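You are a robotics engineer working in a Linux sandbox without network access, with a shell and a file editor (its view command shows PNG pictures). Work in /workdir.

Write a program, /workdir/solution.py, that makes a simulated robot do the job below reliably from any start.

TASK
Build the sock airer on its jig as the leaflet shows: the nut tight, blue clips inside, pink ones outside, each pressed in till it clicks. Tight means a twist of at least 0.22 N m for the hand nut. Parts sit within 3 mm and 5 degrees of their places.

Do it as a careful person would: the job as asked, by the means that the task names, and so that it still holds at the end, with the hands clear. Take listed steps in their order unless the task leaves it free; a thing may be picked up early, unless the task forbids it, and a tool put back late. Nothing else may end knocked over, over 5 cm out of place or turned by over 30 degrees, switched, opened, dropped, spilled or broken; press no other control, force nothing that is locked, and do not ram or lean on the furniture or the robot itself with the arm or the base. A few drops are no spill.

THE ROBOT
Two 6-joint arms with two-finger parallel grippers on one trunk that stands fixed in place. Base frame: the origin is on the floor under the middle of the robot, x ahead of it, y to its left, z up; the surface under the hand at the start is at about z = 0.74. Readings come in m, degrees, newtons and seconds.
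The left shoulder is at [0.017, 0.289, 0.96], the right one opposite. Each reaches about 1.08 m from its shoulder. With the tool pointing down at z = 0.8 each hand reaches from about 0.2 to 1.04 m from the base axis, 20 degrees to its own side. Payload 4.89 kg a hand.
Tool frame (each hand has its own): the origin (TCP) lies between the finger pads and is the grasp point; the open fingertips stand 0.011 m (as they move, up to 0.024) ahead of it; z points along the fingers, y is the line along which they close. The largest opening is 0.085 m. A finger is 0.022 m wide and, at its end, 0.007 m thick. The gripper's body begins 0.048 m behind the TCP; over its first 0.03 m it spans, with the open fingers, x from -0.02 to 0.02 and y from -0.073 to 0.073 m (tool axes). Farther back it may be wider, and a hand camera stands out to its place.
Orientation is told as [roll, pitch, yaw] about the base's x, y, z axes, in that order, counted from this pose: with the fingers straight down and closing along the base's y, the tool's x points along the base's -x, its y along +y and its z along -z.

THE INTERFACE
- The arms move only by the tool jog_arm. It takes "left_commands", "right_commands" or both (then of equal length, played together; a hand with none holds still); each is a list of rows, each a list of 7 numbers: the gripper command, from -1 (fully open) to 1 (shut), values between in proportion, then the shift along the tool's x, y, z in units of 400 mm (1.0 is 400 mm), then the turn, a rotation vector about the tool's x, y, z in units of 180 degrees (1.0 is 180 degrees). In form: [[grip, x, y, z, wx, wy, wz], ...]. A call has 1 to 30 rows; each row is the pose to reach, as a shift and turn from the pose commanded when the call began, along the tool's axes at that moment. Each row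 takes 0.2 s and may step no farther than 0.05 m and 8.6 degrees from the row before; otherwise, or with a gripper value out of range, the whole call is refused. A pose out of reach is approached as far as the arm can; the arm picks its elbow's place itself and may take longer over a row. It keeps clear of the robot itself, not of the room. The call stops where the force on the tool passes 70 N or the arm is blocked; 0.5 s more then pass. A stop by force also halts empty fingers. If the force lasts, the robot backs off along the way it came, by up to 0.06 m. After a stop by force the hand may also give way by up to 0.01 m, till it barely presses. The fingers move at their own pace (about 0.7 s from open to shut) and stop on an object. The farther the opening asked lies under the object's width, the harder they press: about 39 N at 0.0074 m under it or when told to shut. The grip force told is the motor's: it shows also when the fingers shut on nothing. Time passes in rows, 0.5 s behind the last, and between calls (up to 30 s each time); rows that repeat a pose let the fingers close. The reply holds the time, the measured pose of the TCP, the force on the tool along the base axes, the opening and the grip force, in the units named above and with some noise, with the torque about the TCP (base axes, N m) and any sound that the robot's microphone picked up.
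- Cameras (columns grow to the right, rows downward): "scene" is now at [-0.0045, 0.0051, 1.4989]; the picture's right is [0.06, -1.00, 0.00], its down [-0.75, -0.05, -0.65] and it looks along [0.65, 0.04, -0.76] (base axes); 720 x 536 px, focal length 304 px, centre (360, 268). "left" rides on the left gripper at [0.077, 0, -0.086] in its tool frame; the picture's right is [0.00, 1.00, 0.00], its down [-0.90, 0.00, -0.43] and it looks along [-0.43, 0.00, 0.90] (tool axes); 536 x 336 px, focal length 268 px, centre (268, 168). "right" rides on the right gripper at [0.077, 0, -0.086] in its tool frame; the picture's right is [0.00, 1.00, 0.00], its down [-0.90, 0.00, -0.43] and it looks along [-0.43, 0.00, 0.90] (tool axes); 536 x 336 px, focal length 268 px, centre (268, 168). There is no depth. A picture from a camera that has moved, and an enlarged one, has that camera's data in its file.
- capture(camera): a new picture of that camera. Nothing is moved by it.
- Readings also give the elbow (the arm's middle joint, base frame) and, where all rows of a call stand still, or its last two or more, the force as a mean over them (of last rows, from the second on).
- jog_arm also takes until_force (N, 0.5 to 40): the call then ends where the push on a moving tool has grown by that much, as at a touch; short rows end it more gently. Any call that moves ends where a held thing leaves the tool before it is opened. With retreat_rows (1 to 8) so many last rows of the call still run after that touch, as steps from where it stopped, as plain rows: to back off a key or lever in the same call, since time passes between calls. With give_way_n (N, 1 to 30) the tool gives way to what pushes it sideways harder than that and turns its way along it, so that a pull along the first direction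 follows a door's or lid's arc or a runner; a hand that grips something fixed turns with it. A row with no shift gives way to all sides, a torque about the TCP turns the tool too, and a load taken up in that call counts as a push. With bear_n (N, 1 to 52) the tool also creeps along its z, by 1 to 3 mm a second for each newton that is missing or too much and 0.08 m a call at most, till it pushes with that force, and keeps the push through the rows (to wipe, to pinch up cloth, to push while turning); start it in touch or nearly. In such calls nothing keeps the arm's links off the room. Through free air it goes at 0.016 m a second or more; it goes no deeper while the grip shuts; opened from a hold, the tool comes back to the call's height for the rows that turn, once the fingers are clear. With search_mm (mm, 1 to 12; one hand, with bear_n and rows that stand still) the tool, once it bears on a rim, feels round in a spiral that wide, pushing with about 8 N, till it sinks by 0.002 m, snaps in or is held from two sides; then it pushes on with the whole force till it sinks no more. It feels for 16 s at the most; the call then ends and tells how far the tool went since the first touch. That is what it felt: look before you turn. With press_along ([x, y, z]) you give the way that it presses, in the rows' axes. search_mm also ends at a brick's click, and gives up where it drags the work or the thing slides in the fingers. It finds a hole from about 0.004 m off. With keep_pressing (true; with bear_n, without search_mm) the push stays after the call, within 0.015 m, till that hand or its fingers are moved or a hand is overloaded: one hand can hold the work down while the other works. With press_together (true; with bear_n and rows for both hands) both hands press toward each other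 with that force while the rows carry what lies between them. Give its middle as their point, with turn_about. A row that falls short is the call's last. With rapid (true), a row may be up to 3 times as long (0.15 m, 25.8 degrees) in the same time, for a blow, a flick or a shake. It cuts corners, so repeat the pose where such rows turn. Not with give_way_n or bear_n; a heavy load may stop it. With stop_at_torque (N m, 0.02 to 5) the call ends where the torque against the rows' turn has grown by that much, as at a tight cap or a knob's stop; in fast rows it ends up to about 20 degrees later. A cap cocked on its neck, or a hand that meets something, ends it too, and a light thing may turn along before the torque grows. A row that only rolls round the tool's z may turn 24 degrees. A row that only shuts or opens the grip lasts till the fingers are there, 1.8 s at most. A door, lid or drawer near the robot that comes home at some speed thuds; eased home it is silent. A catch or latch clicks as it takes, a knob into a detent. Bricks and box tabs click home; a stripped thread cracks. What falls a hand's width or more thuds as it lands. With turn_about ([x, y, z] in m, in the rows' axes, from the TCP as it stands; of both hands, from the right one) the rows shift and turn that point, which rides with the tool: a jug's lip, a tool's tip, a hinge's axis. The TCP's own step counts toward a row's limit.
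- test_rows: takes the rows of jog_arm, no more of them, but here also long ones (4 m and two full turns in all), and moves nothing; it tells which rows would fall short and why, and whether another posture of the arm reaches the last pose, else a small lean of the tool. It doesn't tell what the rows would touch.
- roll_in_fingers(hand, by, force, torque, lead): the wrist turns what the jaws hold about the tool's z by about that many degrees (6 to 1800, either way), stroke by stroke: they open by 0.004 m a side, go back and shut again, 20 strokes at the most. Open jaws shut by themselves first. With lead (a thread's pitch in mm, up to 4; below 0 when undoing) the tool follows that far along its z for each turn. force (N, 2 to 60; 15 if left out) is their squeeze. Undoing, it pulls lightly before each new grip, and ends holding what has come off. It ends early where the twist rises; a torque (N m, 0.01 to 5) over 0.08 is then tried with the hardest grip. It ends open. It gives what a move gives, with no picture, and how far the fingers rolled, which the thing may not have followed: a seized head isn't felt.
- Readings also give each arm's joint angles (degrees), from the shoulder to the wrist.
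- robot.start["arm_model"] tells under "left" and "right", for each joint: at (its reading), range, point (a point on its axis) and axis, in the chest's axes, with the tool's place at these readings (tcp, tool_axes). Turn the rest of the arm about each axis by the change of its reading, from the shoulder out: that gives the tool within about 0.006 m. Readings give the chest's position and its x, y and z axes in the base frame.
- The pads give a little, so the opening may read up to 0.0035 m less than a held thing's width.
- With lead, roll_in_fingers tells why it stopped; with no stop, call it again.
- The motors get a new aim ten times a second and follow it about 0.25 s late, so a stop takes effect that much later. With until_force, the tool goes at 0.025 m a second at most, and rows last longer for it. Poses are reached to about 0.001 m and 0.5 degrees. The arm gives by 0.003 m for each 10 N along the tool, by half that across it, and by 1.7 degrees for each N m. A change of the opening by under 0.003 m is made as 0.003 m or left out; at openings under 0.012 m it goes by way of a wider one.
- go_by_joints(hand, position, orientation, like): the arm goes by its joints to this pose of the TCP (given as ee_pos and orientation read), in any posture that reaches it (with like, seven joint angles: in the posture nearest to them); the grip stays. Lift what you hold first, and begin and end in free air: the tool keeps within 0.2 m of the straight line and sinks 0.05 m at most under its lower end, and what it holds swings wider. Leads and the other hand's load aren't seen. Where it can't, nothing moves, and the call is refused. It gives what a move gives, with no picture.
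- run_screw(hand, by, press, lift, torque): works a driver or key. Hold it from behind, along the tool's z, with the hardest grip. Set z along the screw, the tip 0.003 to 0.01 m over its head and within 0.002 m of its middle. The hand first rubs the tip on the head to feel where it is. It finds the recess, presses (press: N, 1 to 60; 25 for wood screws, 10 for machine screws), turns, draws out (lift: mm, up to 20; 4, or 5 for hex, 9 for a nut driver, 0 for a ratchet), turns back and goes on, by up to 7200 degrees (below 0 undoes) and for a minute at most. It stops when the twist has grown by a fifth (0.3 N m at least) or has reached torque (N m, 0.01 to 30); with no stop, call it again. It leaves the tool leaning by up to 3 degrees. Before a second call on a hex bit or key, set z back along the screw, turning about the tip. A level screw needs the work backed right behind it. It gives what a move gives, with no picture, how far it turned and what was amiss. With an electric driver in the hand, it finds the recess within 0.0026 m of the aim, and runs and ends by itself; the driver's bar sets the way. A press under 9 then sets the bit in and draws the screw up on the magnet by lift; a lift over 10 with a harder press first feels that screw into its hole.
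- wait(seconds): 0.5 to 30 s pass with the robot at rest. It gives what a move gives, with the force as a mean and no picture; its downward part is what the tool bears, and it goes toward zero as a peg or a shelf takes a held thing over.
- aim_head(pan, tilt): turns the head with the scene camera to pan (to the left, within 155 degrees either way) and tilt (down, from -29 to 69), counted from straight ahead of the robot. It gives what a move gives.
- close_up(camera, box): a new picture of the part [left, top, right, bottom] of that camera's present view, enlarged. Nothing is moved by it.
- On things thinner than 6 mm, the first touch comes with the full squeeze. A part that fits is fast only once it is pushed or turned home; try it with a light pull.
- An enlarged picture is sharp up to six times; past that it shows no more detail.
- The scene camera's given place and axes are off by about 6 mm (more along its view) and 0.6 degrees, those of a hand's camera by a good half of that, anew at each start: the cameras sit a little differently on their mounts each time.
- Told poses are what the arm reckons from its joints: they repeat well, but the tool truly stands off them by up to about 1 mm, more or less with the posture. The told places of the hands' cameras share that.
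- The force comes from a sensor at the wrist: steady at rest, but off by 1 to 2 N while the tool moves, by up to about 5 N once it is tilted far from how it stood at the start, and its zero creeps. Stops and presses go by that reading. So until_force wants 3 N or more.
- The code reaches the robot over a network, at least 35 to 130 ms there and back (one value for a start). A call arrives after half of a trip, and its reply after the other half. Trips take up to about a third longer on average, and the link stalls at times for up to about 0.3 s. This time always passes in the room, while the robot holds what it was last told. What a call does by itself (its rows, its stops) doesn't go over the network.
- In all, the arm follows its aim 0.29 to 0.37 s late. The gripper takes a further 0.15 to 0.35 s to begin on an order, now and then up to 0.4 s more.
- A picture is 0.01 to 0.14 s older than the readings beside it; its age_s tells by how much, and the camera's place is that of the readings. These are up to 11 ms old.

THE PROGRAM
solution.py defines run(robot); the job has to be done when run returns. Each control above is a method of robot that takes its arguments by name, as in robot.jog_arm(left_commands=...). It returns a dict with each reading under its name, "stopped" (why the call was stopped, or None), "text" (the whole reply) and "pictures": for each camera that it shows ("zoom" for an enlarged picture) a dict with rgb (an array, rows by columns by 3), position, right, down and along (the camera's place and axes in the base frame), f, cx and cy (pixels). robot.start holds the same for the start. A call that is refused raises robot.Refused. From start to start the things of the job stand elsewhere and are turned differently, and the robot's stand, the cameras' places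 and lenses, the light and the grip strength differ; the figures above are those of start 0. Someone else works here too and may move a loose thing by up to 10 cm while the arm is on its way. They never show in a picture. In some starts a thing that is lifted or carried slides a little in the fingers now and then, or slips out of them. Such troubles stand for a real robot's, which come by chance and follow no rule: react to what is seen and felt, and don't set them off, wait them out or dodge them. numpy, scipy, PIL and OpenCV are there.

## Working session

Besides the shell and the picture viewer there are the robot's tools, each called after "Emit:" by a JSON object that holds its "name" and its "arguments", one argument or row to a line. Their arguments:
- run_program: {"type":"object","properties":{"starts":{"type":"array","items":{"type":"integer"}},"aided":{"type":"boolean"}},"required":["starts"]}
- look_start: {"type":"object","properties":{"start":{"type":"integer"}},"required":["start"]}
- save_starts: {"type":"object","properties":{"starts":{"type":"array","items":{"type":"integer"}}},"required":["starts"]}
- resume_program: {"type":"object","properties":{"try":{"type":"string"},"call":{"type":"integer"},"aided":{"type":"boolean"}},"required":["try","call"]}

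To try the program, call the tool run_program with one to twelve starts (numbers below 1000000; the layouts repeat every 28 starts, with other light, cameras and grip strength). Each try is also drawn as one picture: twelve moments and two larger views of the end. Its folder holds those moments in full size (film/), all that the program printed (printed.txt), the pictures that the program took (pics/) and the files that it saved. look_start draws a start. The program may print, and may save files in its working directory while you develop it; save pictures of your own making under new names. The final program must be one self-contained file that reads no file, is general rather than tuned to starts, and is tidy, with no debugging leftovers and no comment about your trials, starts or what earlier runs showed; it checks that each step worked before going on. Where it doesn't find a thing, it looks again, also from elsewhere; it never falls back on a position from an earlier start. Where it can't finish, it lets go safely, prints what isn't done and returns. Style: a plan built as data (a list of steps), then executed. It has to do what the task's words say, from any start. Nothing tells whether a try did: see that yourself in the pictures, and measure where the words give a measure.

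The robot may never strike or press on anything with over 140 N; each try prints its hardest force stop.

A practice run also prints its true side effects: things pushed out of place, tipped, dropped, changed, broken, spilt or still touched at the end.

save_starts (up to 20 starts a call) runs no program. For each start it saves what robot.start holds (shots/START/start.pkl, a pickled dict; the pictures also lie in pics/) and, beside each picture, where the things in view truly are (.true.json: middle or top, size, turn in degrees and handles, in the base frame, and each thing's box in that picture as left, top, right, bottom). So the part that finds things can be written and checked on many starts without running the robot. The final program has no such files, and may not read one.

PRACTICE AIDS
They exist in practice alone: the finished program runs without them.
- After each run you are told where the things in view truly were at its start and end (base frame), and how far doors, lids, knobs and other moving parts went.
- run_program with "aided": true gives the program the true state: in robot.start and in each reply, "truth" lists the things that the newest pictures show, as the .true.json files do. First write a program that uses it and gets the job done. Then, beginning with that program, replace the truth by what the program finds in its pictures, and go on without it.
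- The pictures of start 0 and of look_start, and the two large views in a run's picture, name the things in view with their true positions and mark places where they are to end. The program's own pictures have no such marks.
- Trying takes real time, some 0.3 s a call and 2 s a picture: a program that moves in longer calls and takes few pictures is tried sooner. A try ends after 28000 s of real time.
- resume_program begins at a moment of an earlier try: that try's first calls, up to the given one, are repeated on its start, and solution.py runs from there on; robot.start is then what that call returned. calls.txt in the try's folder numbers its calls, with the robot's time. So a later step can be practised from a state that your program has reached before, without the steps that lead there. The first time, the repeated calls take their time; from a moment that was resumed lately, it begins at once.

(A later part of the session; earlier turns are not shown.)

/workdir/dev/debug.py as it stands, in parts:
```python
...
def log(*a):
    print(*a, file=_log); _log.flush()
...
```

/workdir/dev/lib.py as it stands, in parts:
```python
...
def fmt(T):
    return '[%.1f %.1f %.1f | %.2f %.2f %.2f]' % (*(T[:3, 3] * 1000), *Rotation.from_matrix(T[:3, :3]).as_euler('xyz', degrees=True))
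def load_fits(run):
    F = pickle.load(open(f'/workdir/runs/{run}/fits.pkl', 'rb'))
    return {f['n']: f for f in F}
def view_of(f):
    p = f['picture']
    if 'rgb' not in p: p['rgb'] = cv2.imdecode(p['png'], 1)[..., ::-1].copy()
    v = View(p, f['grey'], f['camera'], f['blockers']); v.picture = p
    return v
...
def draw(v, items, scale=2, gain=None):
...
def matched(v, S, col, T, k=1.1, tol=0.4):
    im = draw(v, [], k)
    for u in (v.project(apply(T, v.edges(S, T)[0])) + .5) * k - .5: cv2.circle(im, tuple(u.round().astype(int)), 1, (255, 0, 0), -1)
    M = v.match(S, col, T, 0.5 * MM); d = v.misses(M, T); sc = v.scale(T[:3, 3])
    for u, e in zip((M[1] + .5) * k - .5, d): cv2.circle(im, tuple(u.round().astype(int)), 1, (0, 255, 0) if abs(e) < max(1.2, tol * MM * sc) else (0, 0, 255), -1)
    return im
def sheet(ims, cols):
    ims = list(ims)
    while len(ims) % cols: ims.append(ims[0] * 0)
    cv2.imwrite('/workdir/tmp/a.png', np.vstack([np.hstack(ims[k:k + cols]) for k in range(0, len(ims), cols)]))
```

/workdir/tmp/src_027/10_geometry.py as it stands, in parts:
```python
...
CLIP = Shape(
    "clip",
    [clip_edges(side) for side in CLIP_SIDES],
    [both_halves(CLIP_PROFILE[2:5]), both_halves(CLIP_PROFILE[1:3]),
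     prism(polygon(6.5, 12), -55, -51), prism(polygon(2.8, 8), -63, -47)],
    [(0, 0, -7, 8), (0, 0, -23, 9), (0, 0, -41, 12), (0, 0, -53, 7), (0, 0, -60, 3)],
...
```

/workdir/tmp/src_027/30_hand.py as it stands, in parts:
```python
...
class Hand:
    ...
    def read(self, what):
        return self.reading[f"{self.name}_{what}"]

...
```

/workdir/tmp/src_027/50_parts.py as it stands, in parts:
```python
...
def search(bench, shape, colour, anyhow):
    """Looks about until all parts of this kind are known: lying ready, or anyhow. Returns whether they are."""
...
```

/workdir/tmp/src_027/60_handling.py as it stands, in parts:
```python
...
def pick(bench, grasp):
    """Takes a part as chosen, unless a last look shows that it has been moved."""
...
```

View /workdir/tmp/a.png

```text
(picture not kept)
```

```bash
cd /workdir && awk '/fit 177 board/,/fit 194 board/' runs/027_start15/log.txt | grep -v "^  fit\|settle\|-> None\|TAKE_STOCK\|CARVE\|w 0.085" | sed "s/{'until_force': \([0-9]*\)}/uf\1/; s/stopped in row//; s/(right hand)//" | cut -c1-190 | head -48
```

```text
EXAMINE blue [558.17  25.95 825.3 ]
    t1000.1 l 17  [0.5588, 0.0075, 0.9922] [-0.2, -0.1, -80.0] F [-1.3, 0.1, 0.1] w 0.0456 0.0 
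MAKE_OUT clip 283 [558.5 25.1 827.3 | 107.48 -3.06 125.46] -> [542.3 48.5 823.9 | 90.98 -0.44 -145.03] seen 0.86
   TRUTH sock clip [0.56, 0.023, 0.824] 35.0 tilt 91 [0.817, 0.831]
CHOOSE_GRASP -> cost 127 right blue clip at [542.3 48.5 823.9 | 90.98 -0.44 -145.03] tool [546.3 43.0 845.6 | -0.60 -42.97 -54.62] hold [19.7 -0.0 11.3 | -48.00 0.00 90.00] rolls -105 -117 s
    t1025.4 r 2  [0.3588, -0.5988, 1.0804] [0.0, 0.1, -0.2] F [-0.4, 0.2, 1.3] w 0.0252 0.1 
    t1034.1 r 20  [0.5456, 0.0428, 0.8783] [-0.7, -43.1, -54.2] F [-1.2, -1.7, 1.1] w 0.0252 0.1 
    t1038.5 r 12 uf5 [0.5459, 0.0436, 0.8476] [-0.5, -43.2, -53.8] F [-2.0, -2.2, 5.5] w 0.0249 0.0 
    t1040.1 r 2  [0.5463, 0.044, 0.8475] [-0.1, -43.3, -54.0] F [0.4, -1.0, 6.2] w 0.0153 35.2 
    t1041.7 r 4 uf15 [0.5462, 0.0442, 0.8615] [-0.5, -43.2, -53.8] F [-0.7, -1.7, 0.7] w 0.0153 34.8 
PICK -> [21.1 -0.0 12.5 | -48.00 0.00 90.00] key [-25.69   0.    54.69]
LOOKOUT -> [13.38 -0.   14.86]
    t1047.6 r 24  [0.635, -0.1934, 0.8363] [0.1, 48.0, -117.9] F [0.3, -0.1, -1.0] w 0.0153 34.7 
MEASURE_HOLD -> [22.2 0.3 9.9 | -48.69 -1.21 90.38] key [-25.09  -0.87  51.47]
    t1049.0 r 2  [0.6264, -0.2085, 0.8331] [1.4, 48.4, -118.0] F [0.7, -0.3, -1.2] w 0.0153 34.7 
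LINE_UP -> in seat frame [-0.2 -0.5 12.9 | 0.38 0.17 0.03] key err [-0.35 -0.08 12.93]
    t1053.0 r 30 uf4 [0.626, -0.2091, 0.8108] [1.9, 48.3, -117.6] F [0.3, 0.2, -0.3] w 0.0153 35.2  6 : touch
    t1070.4 r 3 {'bear_n': 10, 'search_mm': 5, 'press_along': [-0.7466381822853912, -0.022055831078028, 0.6648646216103127]} [0.6294, -0.206, 0.8083] [1.4, 48.7, -118.1] F [-3.1, 0.1, 6.1] w
    t1071.8 r 3  [0.6305, -0.2054, 0.828] [1.7, 48.3, -118.2] F [0.4, -0.3, -2.0] w 0.0153 34.8 
LOOKOUT -> [13.21 -0.43 15.01]
    t1073.2 r 2  [0.6348, -0.1912, 0.8341] [1.7, 48.3, -117.7] F [0.1, -0.8, -1.1] w 0.0153 34.6 
MEASURE_HOLD -> [21.1 0.2 9.8 | -50.23 -0.91 90.29] key [-27.29  -0.71  50.13]
    t1074.6 r 2  [0.6263, -0.2084, 0.8329] [1.6, 50.7, -117.7] F [1.1, 0.0, -1.9] w 0.0153 34.7 
LINE_UP -> in seat frame [-0.2 0.1 12.2 | -0.17 -0.17 -0.15] key err [-0.02 -0.06 12.22]
    t1078.1 r 30 uf4 [0.6262, -0.2083, 0.8072] [0.9, 50.5, -118.2] F [0.1, -0.7, 0.2] w 0.0153 34.6  8 : touch
    t1089.3 r 3 {'bear_n': 10, 'search_mm': 5, 'press_along': [-0.7716245833877199, -0.009991082441041022, 0.6359997488862588]} [0.6242, -0.215, 0.791] [2.6, 54.8, -114.8] F [0.8, 0.1, 0.7] 
ENGAGE -> [-0.7 7.7 -6.7 | -4.58 0.73 1.95]
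    t1090.9 r 2  [0.6242, -0.215, 0.791] [2.5, 54.8, -114.9] F [-0.1, -0.3, -0.9] w 0.0264 0.0 
    t1092.7 r 5  [0.6241, -0.2151, 0.8245] [2.5, 54.8, -114.9] F [-0.1, -0.7, -2.2] w 0.0267 0.1 
CHOOSE_GRASP -> cost 1 right blue clip at [634.4 -193.8 809.3 | -0.00 0.01 156.10] tool [634.4 -193.8 812.8 | 0.00 -0.01 -23.90] hold [-0.0 0.0 3.5 | 0.00 -0.00 180.00] rolls -33 -58 spare 0
    t1095.0 r 2  [0.6242, -0.2151, 0.8246] [2.5, 54.8, -114.9] F [0.0, -0.7, -2.4] w 0.0237 0.1 
    t1099.1 r 16  [0.6352, -0.1937, 0.8475] [0.2, 0.2, -23.9] F [-1.1, -0.1, 0.8] w 0.0237 0.1 
PICK -> moved
    t1101.3 r 5  [0.6432, -0.1958, 0.9723] [-0.2, -0.1, -24.0] F [-0.5, -0.8, -0.3] w 0.0237 0.0 
```

```bash
cd /workdir && cat > dev/stand.py <<'EOF'
import sys,re,glob,numpy as np
# how standing a clip up went: per set-down, the hold as picked, as measured, and the touch heights
for d in sorted(glob.glob('/workdir/runs/'+sys.argv[1]+'*')):
    on=False; row=''
    for l in open(d+'/log.txt'):
        if l.startswith('CHOOSE_GRASP -> cost'):
            if row: print(row[:int(sys.argv[2])])
            row=''; on='clip' in l and 'STAGED' in l and abs(float(l.split('STAGED')[1].split()[4]))<1
            if on: row=d.split('start')[1]+' '+l.split()[4][0]
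        if not on: continue
        nums=lambda s:[float(x) for x in re.findall(r'-?\d+\.?\d*',s)]
        if l.startswith('PICK -> ['): v=nums(l); row+=' w%s pick(%.1f %.1f a%.0f)'%(w,v[0],v[2],v[3])
        if l.startswith('MEASURE_HOLD'): v=nums(l); row+=' | m(%.1f %.1f %.1f a%.1f %.1f)'%tuple(v[:5])
        if 'settle' in l: z0=nums(l)[3]
        if l.startswith('LINE_UP'): h=nums(l)[-1]
        m=re.search(r' w 0\.0(\d+)',l)
        if m: w=m[1]
        if "'until_force': 4}" in l: row+=' touch %.1f'%(h-(z0-nums(l.split('}')[1])[2])*1000)
        if 'search_mm' in l: row+=' S%s%s'%(np.round(np.array(nums(l.split('first touch')[1])[:3])*1000,1) if 'first touch' in l else '', 'sank' if 'it sank' in l else '')
    if row: print(row[:int(sys.argv[2])])
EOF
python dev/stand.py 027 235
```

```text
11 r w161 pick(-19.7 13.0 a-54) | m(-19.7 -0.1 13.2 a-54.5 -0.1) touch 9.1 S[-0.1  5.6 -4.8] | m(-17.4 -0.2 11.2 a-53.3 -0.1) touch 4.8 S[-0.4  3.  -5.5]sank
12 l w12 pick(20.6 5.6 a0) | m(23.1 0.1 10.1 a0.8 -48.0) touch -0.2
12 l w12 pick(21.8 6.2 a0) | m(22.7 0.1 13.2 a-0.2 48.9) touch -1.9
15 r w12 pick(-30.7 0.0 a-0) | m(-30.9 0.2 -0.2 a-0.0 -48.0) touch 7.8 S[-2.9 -5.  -0.2] | m(-30.9 0.1 -0.2 a0.0 -48.0) touch 8.6 S[-3.3 -3.5 -8.1]sank
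15 r w153 pick(21.1 12.5 a-48) | m(22.2 0.3 9.9 a-48.7 -1.2) touch 11.5 S[ 3.8  3.4 -2.4] | m(21.1 0.2 9.8 a-50.2 -0.9) touch 7.9 S[ -1.8  -6.6 -15.9]sank
19 r w119 pick(-22.3 8.1 a-0) | m(-21.7 0.1 8.6 a0.1 -48.0) touch 0.8
19 r
19 r
19 r
2 r w16 pick(19.8 11.7 a48) | m(22.6 -0.0 4.7 a48.6 0.0) touch 13.9 S[-2.9  5.  -8.5] | m(24.9 -0.3 -1.6 a50.1 0.1) touch 10.7 S[  4.   -6.2 -16.4]sank
2 r w128 pick(7.0 22.0 a-54) | m(7.0 0.5 21.7 a-55.3 -0.2) touch 6.9 S[-0.2  0.7 -7.3]sank
2 l w12 pick(19.3 10.8 a0) | m(19.6 -0.3 10.9 a0.0 48.0) touch 0.6
23 r w16 pick(18.8 11.5 a48) | m(19.8 -0.8 7.5 a44.6 -1.5) touch 10.7 S[-0.1  0.3 -8.3]sank
23 r w121 pick(-18.7 9.0 a0) | m(-18.3 -0.1 9.6 a0.0 42.0) touch 0.5
4 r w164 pick(20.1 11.4 a48) | m(24.4 0.1 1.5 a51.5 -0.1) touch 14.8 S[  1.9  -5.5 -13.5]sank
4 r w164 pick(19.6 9.4 a42) | m(23.8 -0.4 0.2 a42.4 0.2) touch 15.3 S[ -2.1   5.2 -11.3] | m(23.6 -0.3 0.4 a46.7 0.5) touch 7.2 S[ -1.   -6.  -18.8]sank
4 r w16 pick(-20.3 13.0 a-54) | m(-20.4 0.3 14.2 a-55.6 0.5) touch 8.7 S[-2.9  4.6 -5.3] | m(-19.4 -0.2 13.7 a-56.2 -0.3) touch 2.8
4 r w164 pick(18.5 9.1 a-42) | m(20.2 -1.0 4.6 a-41.3 0.9) touch 10.6 S[ 5.2 -0.2 -7. ] | m(9.3 -0.8 -2.8 a-12.3 1.8) touch 9.2 S[-2.3 -5.3 -0.1] | m(9.4 -0.7 -2.9 a-12.4 1.7) touch 9.7 S[-1.9 -5.2 -0.1] | m(9.3 -0.7 -2.9 a-12.3 1.6) t
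4 r w12 pick(-21.5 8.0 a0) | m(-21.0 -0.0 8.6 a-0.0 48.0) touch 8.6 S[ 5.4 -1.9 -0.3] | m(-22.2 0.1 9.3 a-0.2 44.0) touch 8.4 S[-1.8 -5.4 -0.3] | m(-22.3 0.1 9.2 a-0.2 44.0) touch 8.5 S[-2.  -5.4 -0.4] | m(-22.3 0.1 9.3 a-0.3 43.9) tou
4 r w164 pick(19.8 11.4 a-48) | m(24.2 -0.2 -0.4 a-45.0 0.2) touch 11.2 S[ 5.   0.  -1.5] | m(15.3 0.7 4.5 a-32.6 0.1) touch 7.9 S[-2.8  3.4 -8.2]sank
4 r w16 pick(-19.9 12.7 a54) | m(-21.0 0.1 14.0 a54.9 0.1) touch 8.5 S[ -2.    1.4 -15.8]sank
4 r w14 pick(13.6 16.7 a48) | m(14.9 -0.1 14.2 a47.1 0.0) touch 11.3 S[ 2.5  5.2 -4.3] | m(13.9 0.3 11.7 a38.3 -0.2) touch 9.9 S[  5.7  -3.  -11.1]sank
4 r w18 pick(-26.5 8.8 a-54) | m(-26.6 0.1 9.0 a-54.4 -0.0) touch 7.4 S[ 0.7 -5.7 -0.5] | m(-26.4 0.1 7.1 a-51.9 0.1) touch 8.2 S[  3.3   4.4 -12.2] | m(-26.3 -0.1 7.6 a-23.2 -1.0) touch -1.0
4 r w12 pick(-38.6 -1.7 a-0) | m(-38.5 0.2 -1.6 a-0.1 -54.0) touch 8.7 S[ 1.5  0.3 -7.7]sank
4 r w156 pick(18.6 7.4 a-36) | m(20.0 0.2 5.1 a-36.4 -0.6) touch 4.0 S[ 5.7  0.1 -0.7] | m(16.4 0.3 4.5 a-57.9 1.1) touch -10.0
4 r w156 pick(18.5 7.4 a-36) | m(19.1 0.0 5.7 a-35.6 0.7) touch 10.3 S[-3.   4.7 -7.3] | m(9.6 -0.6 -0.1 a-6.2 1.7) touch 9.9 S[-2.7 -5.  -0.1] | m(9.7 -0.6 -0.0 a-6.2 1.7) touch 9.9 S[ 5.1 -2.2  0. ] | m(9.7 -0.6 0.2 a-6.5 1.7) touch 
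5 l w12 pick(-21.4 6.1 a0) | m(-21.3 0.1 6.4 a0.1 42.0) touch 7.8 S[ 0.7 -0.9 -7.6]sank
5 r w155 pick(18.9 10.1 a-42) | m(22.1 -0.1 3.4 a-42.5 0.0) touch 14.5 S[ 4.9  0.1 -8.1] | m(23.1 -0.2 3.3 a-47.5 -0.1) touch 7.9 S[-2.1 -1.6 -9. ]sank
5 l w16 pick(19.6 9.7 a42) | m(24.1 0.2 0.9 a44.4 0.2) touch 15.7 S[ 0.5  5.1 -5.1] | m(24.4 0.2 0.4 a45.1 0.1) touch 13.0 S[-0.7 -0.8 -7.1]sank
5 r
5 l w12 pick(-21.4 6.6 a0) | m(-21.4 0.1 6.7 a0.1 42.0) touch 8.1 S[ 5.1 -2.3 -0.4] | m(-21.5 0.2 6.6 a0.2 42.0) touch 7.7 S[-2.6 -5.3 -0.6] | m(-21.6 0.3 6.4 a0.3 42.0) touch 7.5 S[ 5.  -2.1 -0.6] | m(-0.9 0.2 -9.8 a0.2 7.0) touch 3.1
5 r
5 r
5 r
5 r
5 r
5 r
5 r
5 r w125 pick(8.5 21.6 a-42) | m(6.8 0.2 23.7 a-44.4 -0.1) touch 5.2 S[ 4.7 -0.2  2.1]
7 r w165 pick(20.4 11.3 a-48) | m(21.8 0.2 6.8 a-48.9 -0.7) touch 11.0 S[ 0.  -7.5 -8.3]sank
7 r
```

```bash
cd /workdir
cat > tmp/t.py <<'EOF'
exec(open('/workdir/dev/lib.py').read())
import re
ims=[]
for run,pat in (('027_start4','MEASURE_HOLD -> [24.4 0.1 1.5'),('027_start5','MEASURE_HOLD -> [22.1 -0.1 3.4')):
    L=open(f'/workdir/runs/{run}/log.txt').read().split('\n'); i=[k for k,l in enumerate(L) if l.startswith(pat)][0]
    ns=[]
    while L[i-1].startswith('  fit'): i-=1; ns.insert(0,int(L[i].split()[1]))
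    F=load_fits(run)
    for n in ns[:2]: print(n,fmt(F[n]['T']),fmt(F[n]['R']),'%.2f'%F[n]['seen'])
    f=F[ns[0]]; v=view_of(f)
    ims+=[draw(v,[],1.0),matched(v,CLIP,None,f['T'],1.0),matched(v,CLIP,None,f['R'],1.0)]
sheet(ims,3)
EOF
python tmp/t.py
```

```text
133 [611.8 -288.2 842.6 | 0.10 0.20 34.12] [614.4 -291.8 852.5 | -3.41 0.76 33.52] 0.71
134 [611.8 -288.2 840.1 | 0.10 0.20 34.12] [615.0 -292.6 853.7 | 2.15 0.75 33.63] 0.74
184 [653.6 -188.3 842.7 | 0.20 0.07 -36.77] [655.0 -186.7 849.7 | 0.75 0.31 -36.51] 0.91
185 [653.6 -188.3 842.7 | 0.20 0.07 -36.77] [655.0 -186.7 849.7 | 0.74 0.31 -36.51] 0.91
```

View /workdir/tmp/a.png

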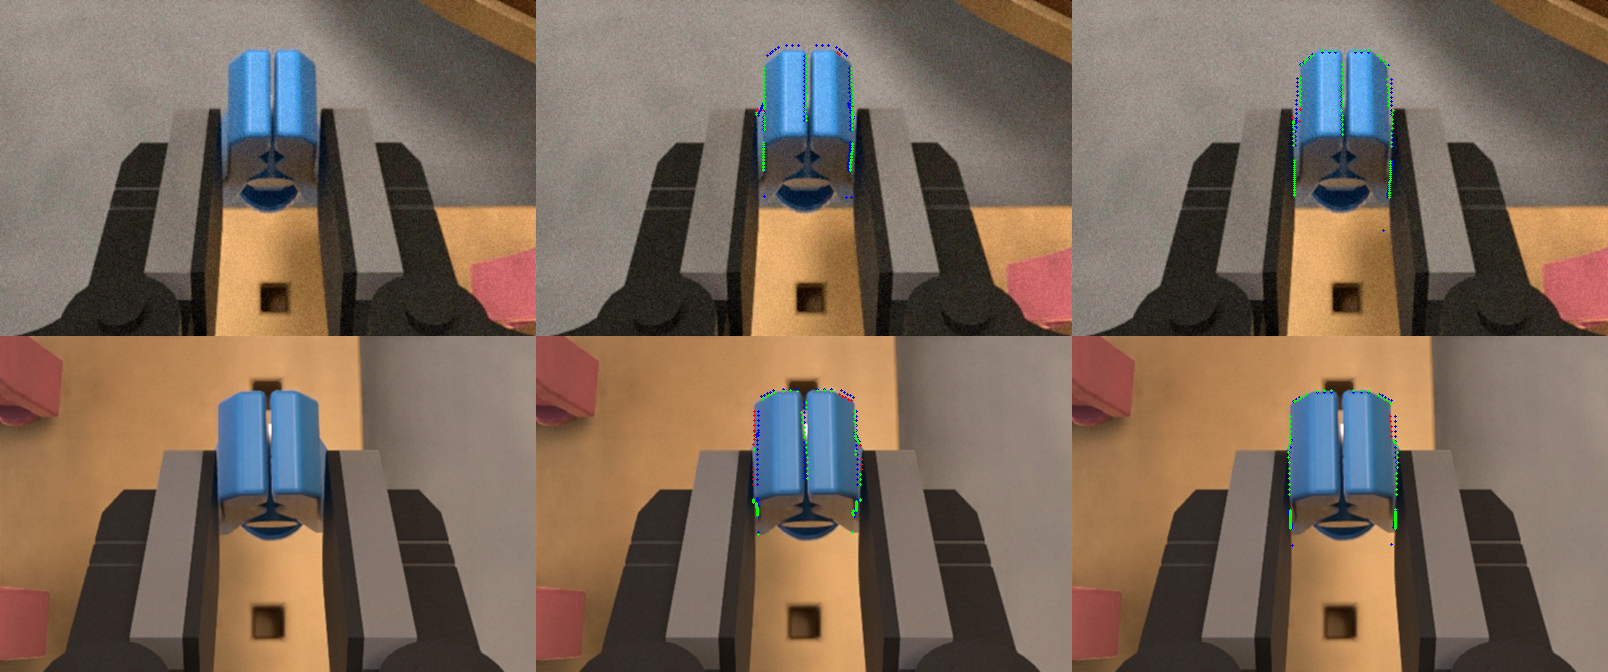

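```bash
cd /workdir && wc -l src/*.py && cat src/30_hand.py
```

```text
  261 src/10_geometry.py
  258 src/20_vision.py
  208 src/30_hand.py
  235 src/40_bench.py
  180 src/50_parts.py
  344 src/60_handling.py
  166 src/70_steps.py
   54 src/80_plan.py
 1706 total
# ---------------------------------------------------------------- the robot

DOWNWARD = turn("y", 180)
CAMERA_MOUNT = pose((0.077, 0, -0.086)) @ turn("y", -25.49) @ turn("z", 90)
GAZE = np.array([-0.225, 0, 0.974])  # a line of sight, in the tool's axes, that is clear of the fingers
FULL_OPENING, FINGERTIP = 0.085, 0.0245
ROLL_LIMIT = 171
POSE_STEP, TURN_STEP = 1 * MM, 0.5   # the arm takes its aim in these steps


class Hand:
    """One arm with its gripper and camera."""

    def __init__(self, robot, name):
        self.robot, self.name, self.reading = robot, name, robot.start
        self.opening, self.heard = FULL_OPENING, ""
        self.load = self.hold = None  # the part in the fingers, and its pose in the tool's axes
        self.mount, self.grey = CAMERA_MOUNT, grey_of(robot.start["pictures"][name])
        self.field = View(robot.start["pictures"][name], self.grey)
        model = robot.start["arm_model"][name]
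        point, axis, tcp = np.array(model["point"]), np.array(model["axis"]), np.array(model["tcp"])
        self.shoulder = point[0] + robot.start["chest position"]
        self.upper_arm = np.linalg.norm(np.cross(point[3] - point[1], axis[1]))
        self.forearm = np.linalg.norm(np.cross(point[4] - point[3], axis[1]))
        self.tool_length = abs((tcp - point[5]) @ axis[6])
        self.wrist_length = abs((tcp - point[5]) @ axis[5])
        self.offset = (point[5] - point[0]) @ axis[1]
        self.rest = pose((0.36, 0.6 * np.sign(self.shoulder[1]), 1.08)) @ DOWNWARD

    def read(self, what):
        return self.reading[f"{self.name}_{what}"]

    @property
    def pose(self):
        return pose(self.read("ee_pos")) @ turn("xyz", self.read("orientation")) @ DOWNWARD

    @property
    def width(self):
        return self.read("grip_width")

    @property
    def load_pose(self):
        return self.pose @ self.hold

    # Kinematics

    def wrist(self, position, pointing):
        """The wrist's two centres, the axis between them and the normal of the arm's plane."""
        outer = position - self.tool_length * pointing
        x, y, _ = outer - self.shoulder
        heading = np.arctan2(y, x) - np.arcsin(np.clip(self.offset / np.hypot(x, y), -1, 1))
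        normal = np.array([-np.sin(heading), np.cos(heading), 0])
        axis = unit(np.cross(pointing, normal))
        return outer, outer - self.wrist_length * axis, axis, normal

    def roll(self, T):
        axis = self.wrist(T[:3, 3], T[:3, 2])[2]
        return np.degrees(np.arctan2(-T[:3, 1] @ axis, -T[:3, 0] @ axis))

    def posed(self, position, pointing, roll):
        axis = self.wrist(position, pointing)[2]
        return pose(position, np.c_[-axis, np.cross(axis, pointing), pointing]) @ nudge((0, 0, 0, 0, 0, -roll))

    def spare_reach(self, T):
        _, inner, _, normal = self.wrist(T[:3, 3], T[:3, 2])
        length = np.linalg.norm(inner - self.offset * normal - self.shoulder)
        return min(self.upper_arm + self.forearm - 8 * MM - length, length - 0.2)

    def reaches(self, T, spare=0.0):
        return self.spare_reach(T) >= spare and abs(self.roll(T)) < ROLL_LIMIT - 500 * spare

    def body(self, T, width):
        """Balls that fill the fingers, the gripper, its camera and the wrist."""
        half = width / MM / 2
        side = [(x, half + 3.5, 18.5, 6) for x in (-5, 5)] + [(x, half + 7, z, 7.5) for x in (-5, 5) for z in (10, -4)]
        side += [(0, half + 17, -27, 15), (0, half + 26, -44, 16), (0, 0.4 * half + 44, -68, 19), (0, 25, -92, 22)]
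        middle = [(0, 0, -70, 23), (83, 0, -99, 21), (55, 0, -114, 14), (-43, 0, -101, 26)]
        middle += [(0, 0, z, 45) for z in (-128, -165, -205)]
        balls = np.array(side + [(x, -y, z, r) for x, y, z, r in side] + middle) * MM
        outer, inner, _, normal = self.wrist(T[:3, 3], T[:3, 2])
        joints = [outer, inner] + [inner - k * self.offset * normal for k in (0.5, 1, 1.3)]
        joints += [joints[3] + k * (self.shoulder - joints[3]) for k in (0.12, 0.24)]
        return np.vstack([balls_at(T, balls), np.c_[joints, np.full(len(joints), 0.065)]])

    def line(self, start, goal, step):
        """Poses from start to goal, with the wrist rolling the way that its range allows."""
        rolls = self.roll(start), self.roll(goal)
        count = max(1, int(np.ceil(apart(start, goal)[0] / step)), int(abs(rolls[1] - rolls[0]) / 8))
        while True:
            path = [self.posed(start[:3, 3] * (1 - k) + goal[:3, 3] * k, unit(start[:3, 2] * (1 - k) + goal[:3, 2] * k),
                               rolls[0] * (1 - k) + rolls[1] * k) for k in np.linspace(0, 1, count + 1)]
            widest = max(apart(a, b)[1] for a, b in zip(path, path[1:]))
            if widest < 7.8 or count > 200:
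                return path[1:]
            count = int(count * widest / 7.8) + 1

    # Motion

    def order(self, control, **arguments):
        """Calls one of the robot's controls and notes what was heard; returns why it stopped early, or None."""
        try:
            self.reading = control(**arguments)
        except self.robot.Refused as refusal:
            raise Trouble(f"the robot refused an order: {refusal}")
        self.heard += "".join(line for line in self.reading["text"].splitlines() if line.startswith("heard"))
        return self.reading["stopped"]

    def play(self, path, **options):
        """Runs through the poses; returns why the arm stopped early, or None."""
        grip = float(np.clip(1 - 2 * self.opening / FULL_OPENING, -1, 1))
        for first in range(0, len(path), 30):
            here = inv(self.pose)
            rows = [[grip, *(twist(here @ T) / (0.4, 0.4, 0.4, 180, 180, 180)).tolist()] for T in path[first:first + 30]]
            if self.order(self.robot.jog_arm, **{f"{self.name}_commands": rows}, **options):
                return self.reading["stopped"]
        return None

    def follow(self, path):
        stopped = self.play(path)
        distance, angle = apart(self.pose, path[-1])
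        if stopped or distance > 0.012 or angle > 3:
            raise Trouble(f"the {self.name} hand did not get where it was sent: {stopped}")

    def move(self, goal, step=0.02):
        if not self.reaches(goal, -4 * MM):
            raise Trouble(f"a pose is out of the {self.name} hand's reach")
        self.follow(self.line(self.pose, goal, step))

    def settle(self, goal, key=(0, 0, 0)):
        """Brings the key point (in the tool's axes) as near to its place as the arm's steps allow."""
        target = apply(goal, key)
        for _ in range(4):
            here = self.pose
            nearest = np.round(twist(goal @ inv(here))[3:] / TURN_STEP)
            options = []
            for extra in itertools.product((0, -1, 1), repeat=3):
                T = pose(here[:3, 3], nudge(np.r_[0, 0, 0, (nearest + extra) * TURN_STEP])[:3, :3] @ here[:3, :3])
                options.append(pose(np.round((target - apply(T, key)) / POSE_STEP) * POSE_STEP) @ T)

            def cost(T):
                return np.linalg.norm((apply(T, key) - target) * (1, 1, 0.3)) + 0.5 * MM * apart(T, goal)[1] ** 2

            best = min(options, key=cost)
            if cost(here) < cost(best) + 0.2 * MM:
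                return
            self.move(best)

    def feel(self, way, force, step=2 * MM):
        """Shifts the tool until it meets this force, and leaves it unloaded; returns whether it met anything."""
        count = max(1, int(np.ceil(np.linalg.norm(way) / step)))
        path = [pose(np.asarray(way) * k) @ self.pose for k in np.linspace(0, 1, min(count, 30) + 1)[1:]]
        if self.play(path, until_force=force):
            return True
        give = (self.pose - path[-1])[:3, 3]
        if np.linalg.norm(give) < 3 * MM:
            return False
        self.play([pose(give) @ self.pose] * 2)
        return True

    def find_hole(self):
        """Feels round under a light push; returns whether the load sank into a hole or is held by one."""
        stopped = self.play([self.pose] * 3, bear_n=10, search_mm=5, press_along=(-self.pose[2, :3]).tolist())
        return "it sank" in (stopped or "")

    def grip(self, opening):
        if opening != self.opening:
            self.opening = opening
            self.play([self.pose] * 2)

    def pause(self):
        self.order(self.robot.wait, seconds=0.5)

    # Sight

    def blockers(self, T):
        """Solids for the fingers and the palm."""
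        half = self.width / MM / 2
        tip = 25.5 - 13 * (half / 42.5) ** 3
        solids = [prism(rectangle(-21, 21, -70, 70), -90, -47, T)]
        for side in (T, T @ turn("z", 180)):
            solids += [prism(rectangle(-12, 12, half - 0.7, half + 15), -20, tip, side),
                       prism(rectangle(-17, 17, min(half + 0.6, 20), half + 45), -50, tip - 39, side)]
        return solids

    def outlook(self, T):
        """A view that tells what the camera would have in sight from this pose of the tool."""
        view = self.field.behind(self.blockers(T))
        view.camera = T @ self.mount
        return view

    def snap(self, points=None, margin=0.008):
        """A new view from the hand's camera, enlarged to these points if any are given."""
        whole = self.outlook(self.pose)
        size = np.array(whole.image.shape[1::-1], float)
        zoom = 1.0
        if points is not None:
            pixels, room = whole.project(points), margin * whole.scale(points)[:, None]
            low, high = (pixels - room).min(0).clip(0, size), (pixels + room).max(0).clip(0, size)
            zoom = min(6.0, (size / np.maximum(high - low, 1)).min())
        if zoom < 1.1:
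            picture = self.robot.capture(camera=self.name)["pictures"][self.name]
        else:
            corner = ((low + high - size / zoom) / 2).clip(0, size - size / zoom)
            box = np.r_[corner, corner + size / zoom].tolist()
            picture = self.robot.close_up(camera=self.name, box=box)["pictures"]["zoom"]
        return View(picture, self.grey, whole.camera, whole.blockers)
```

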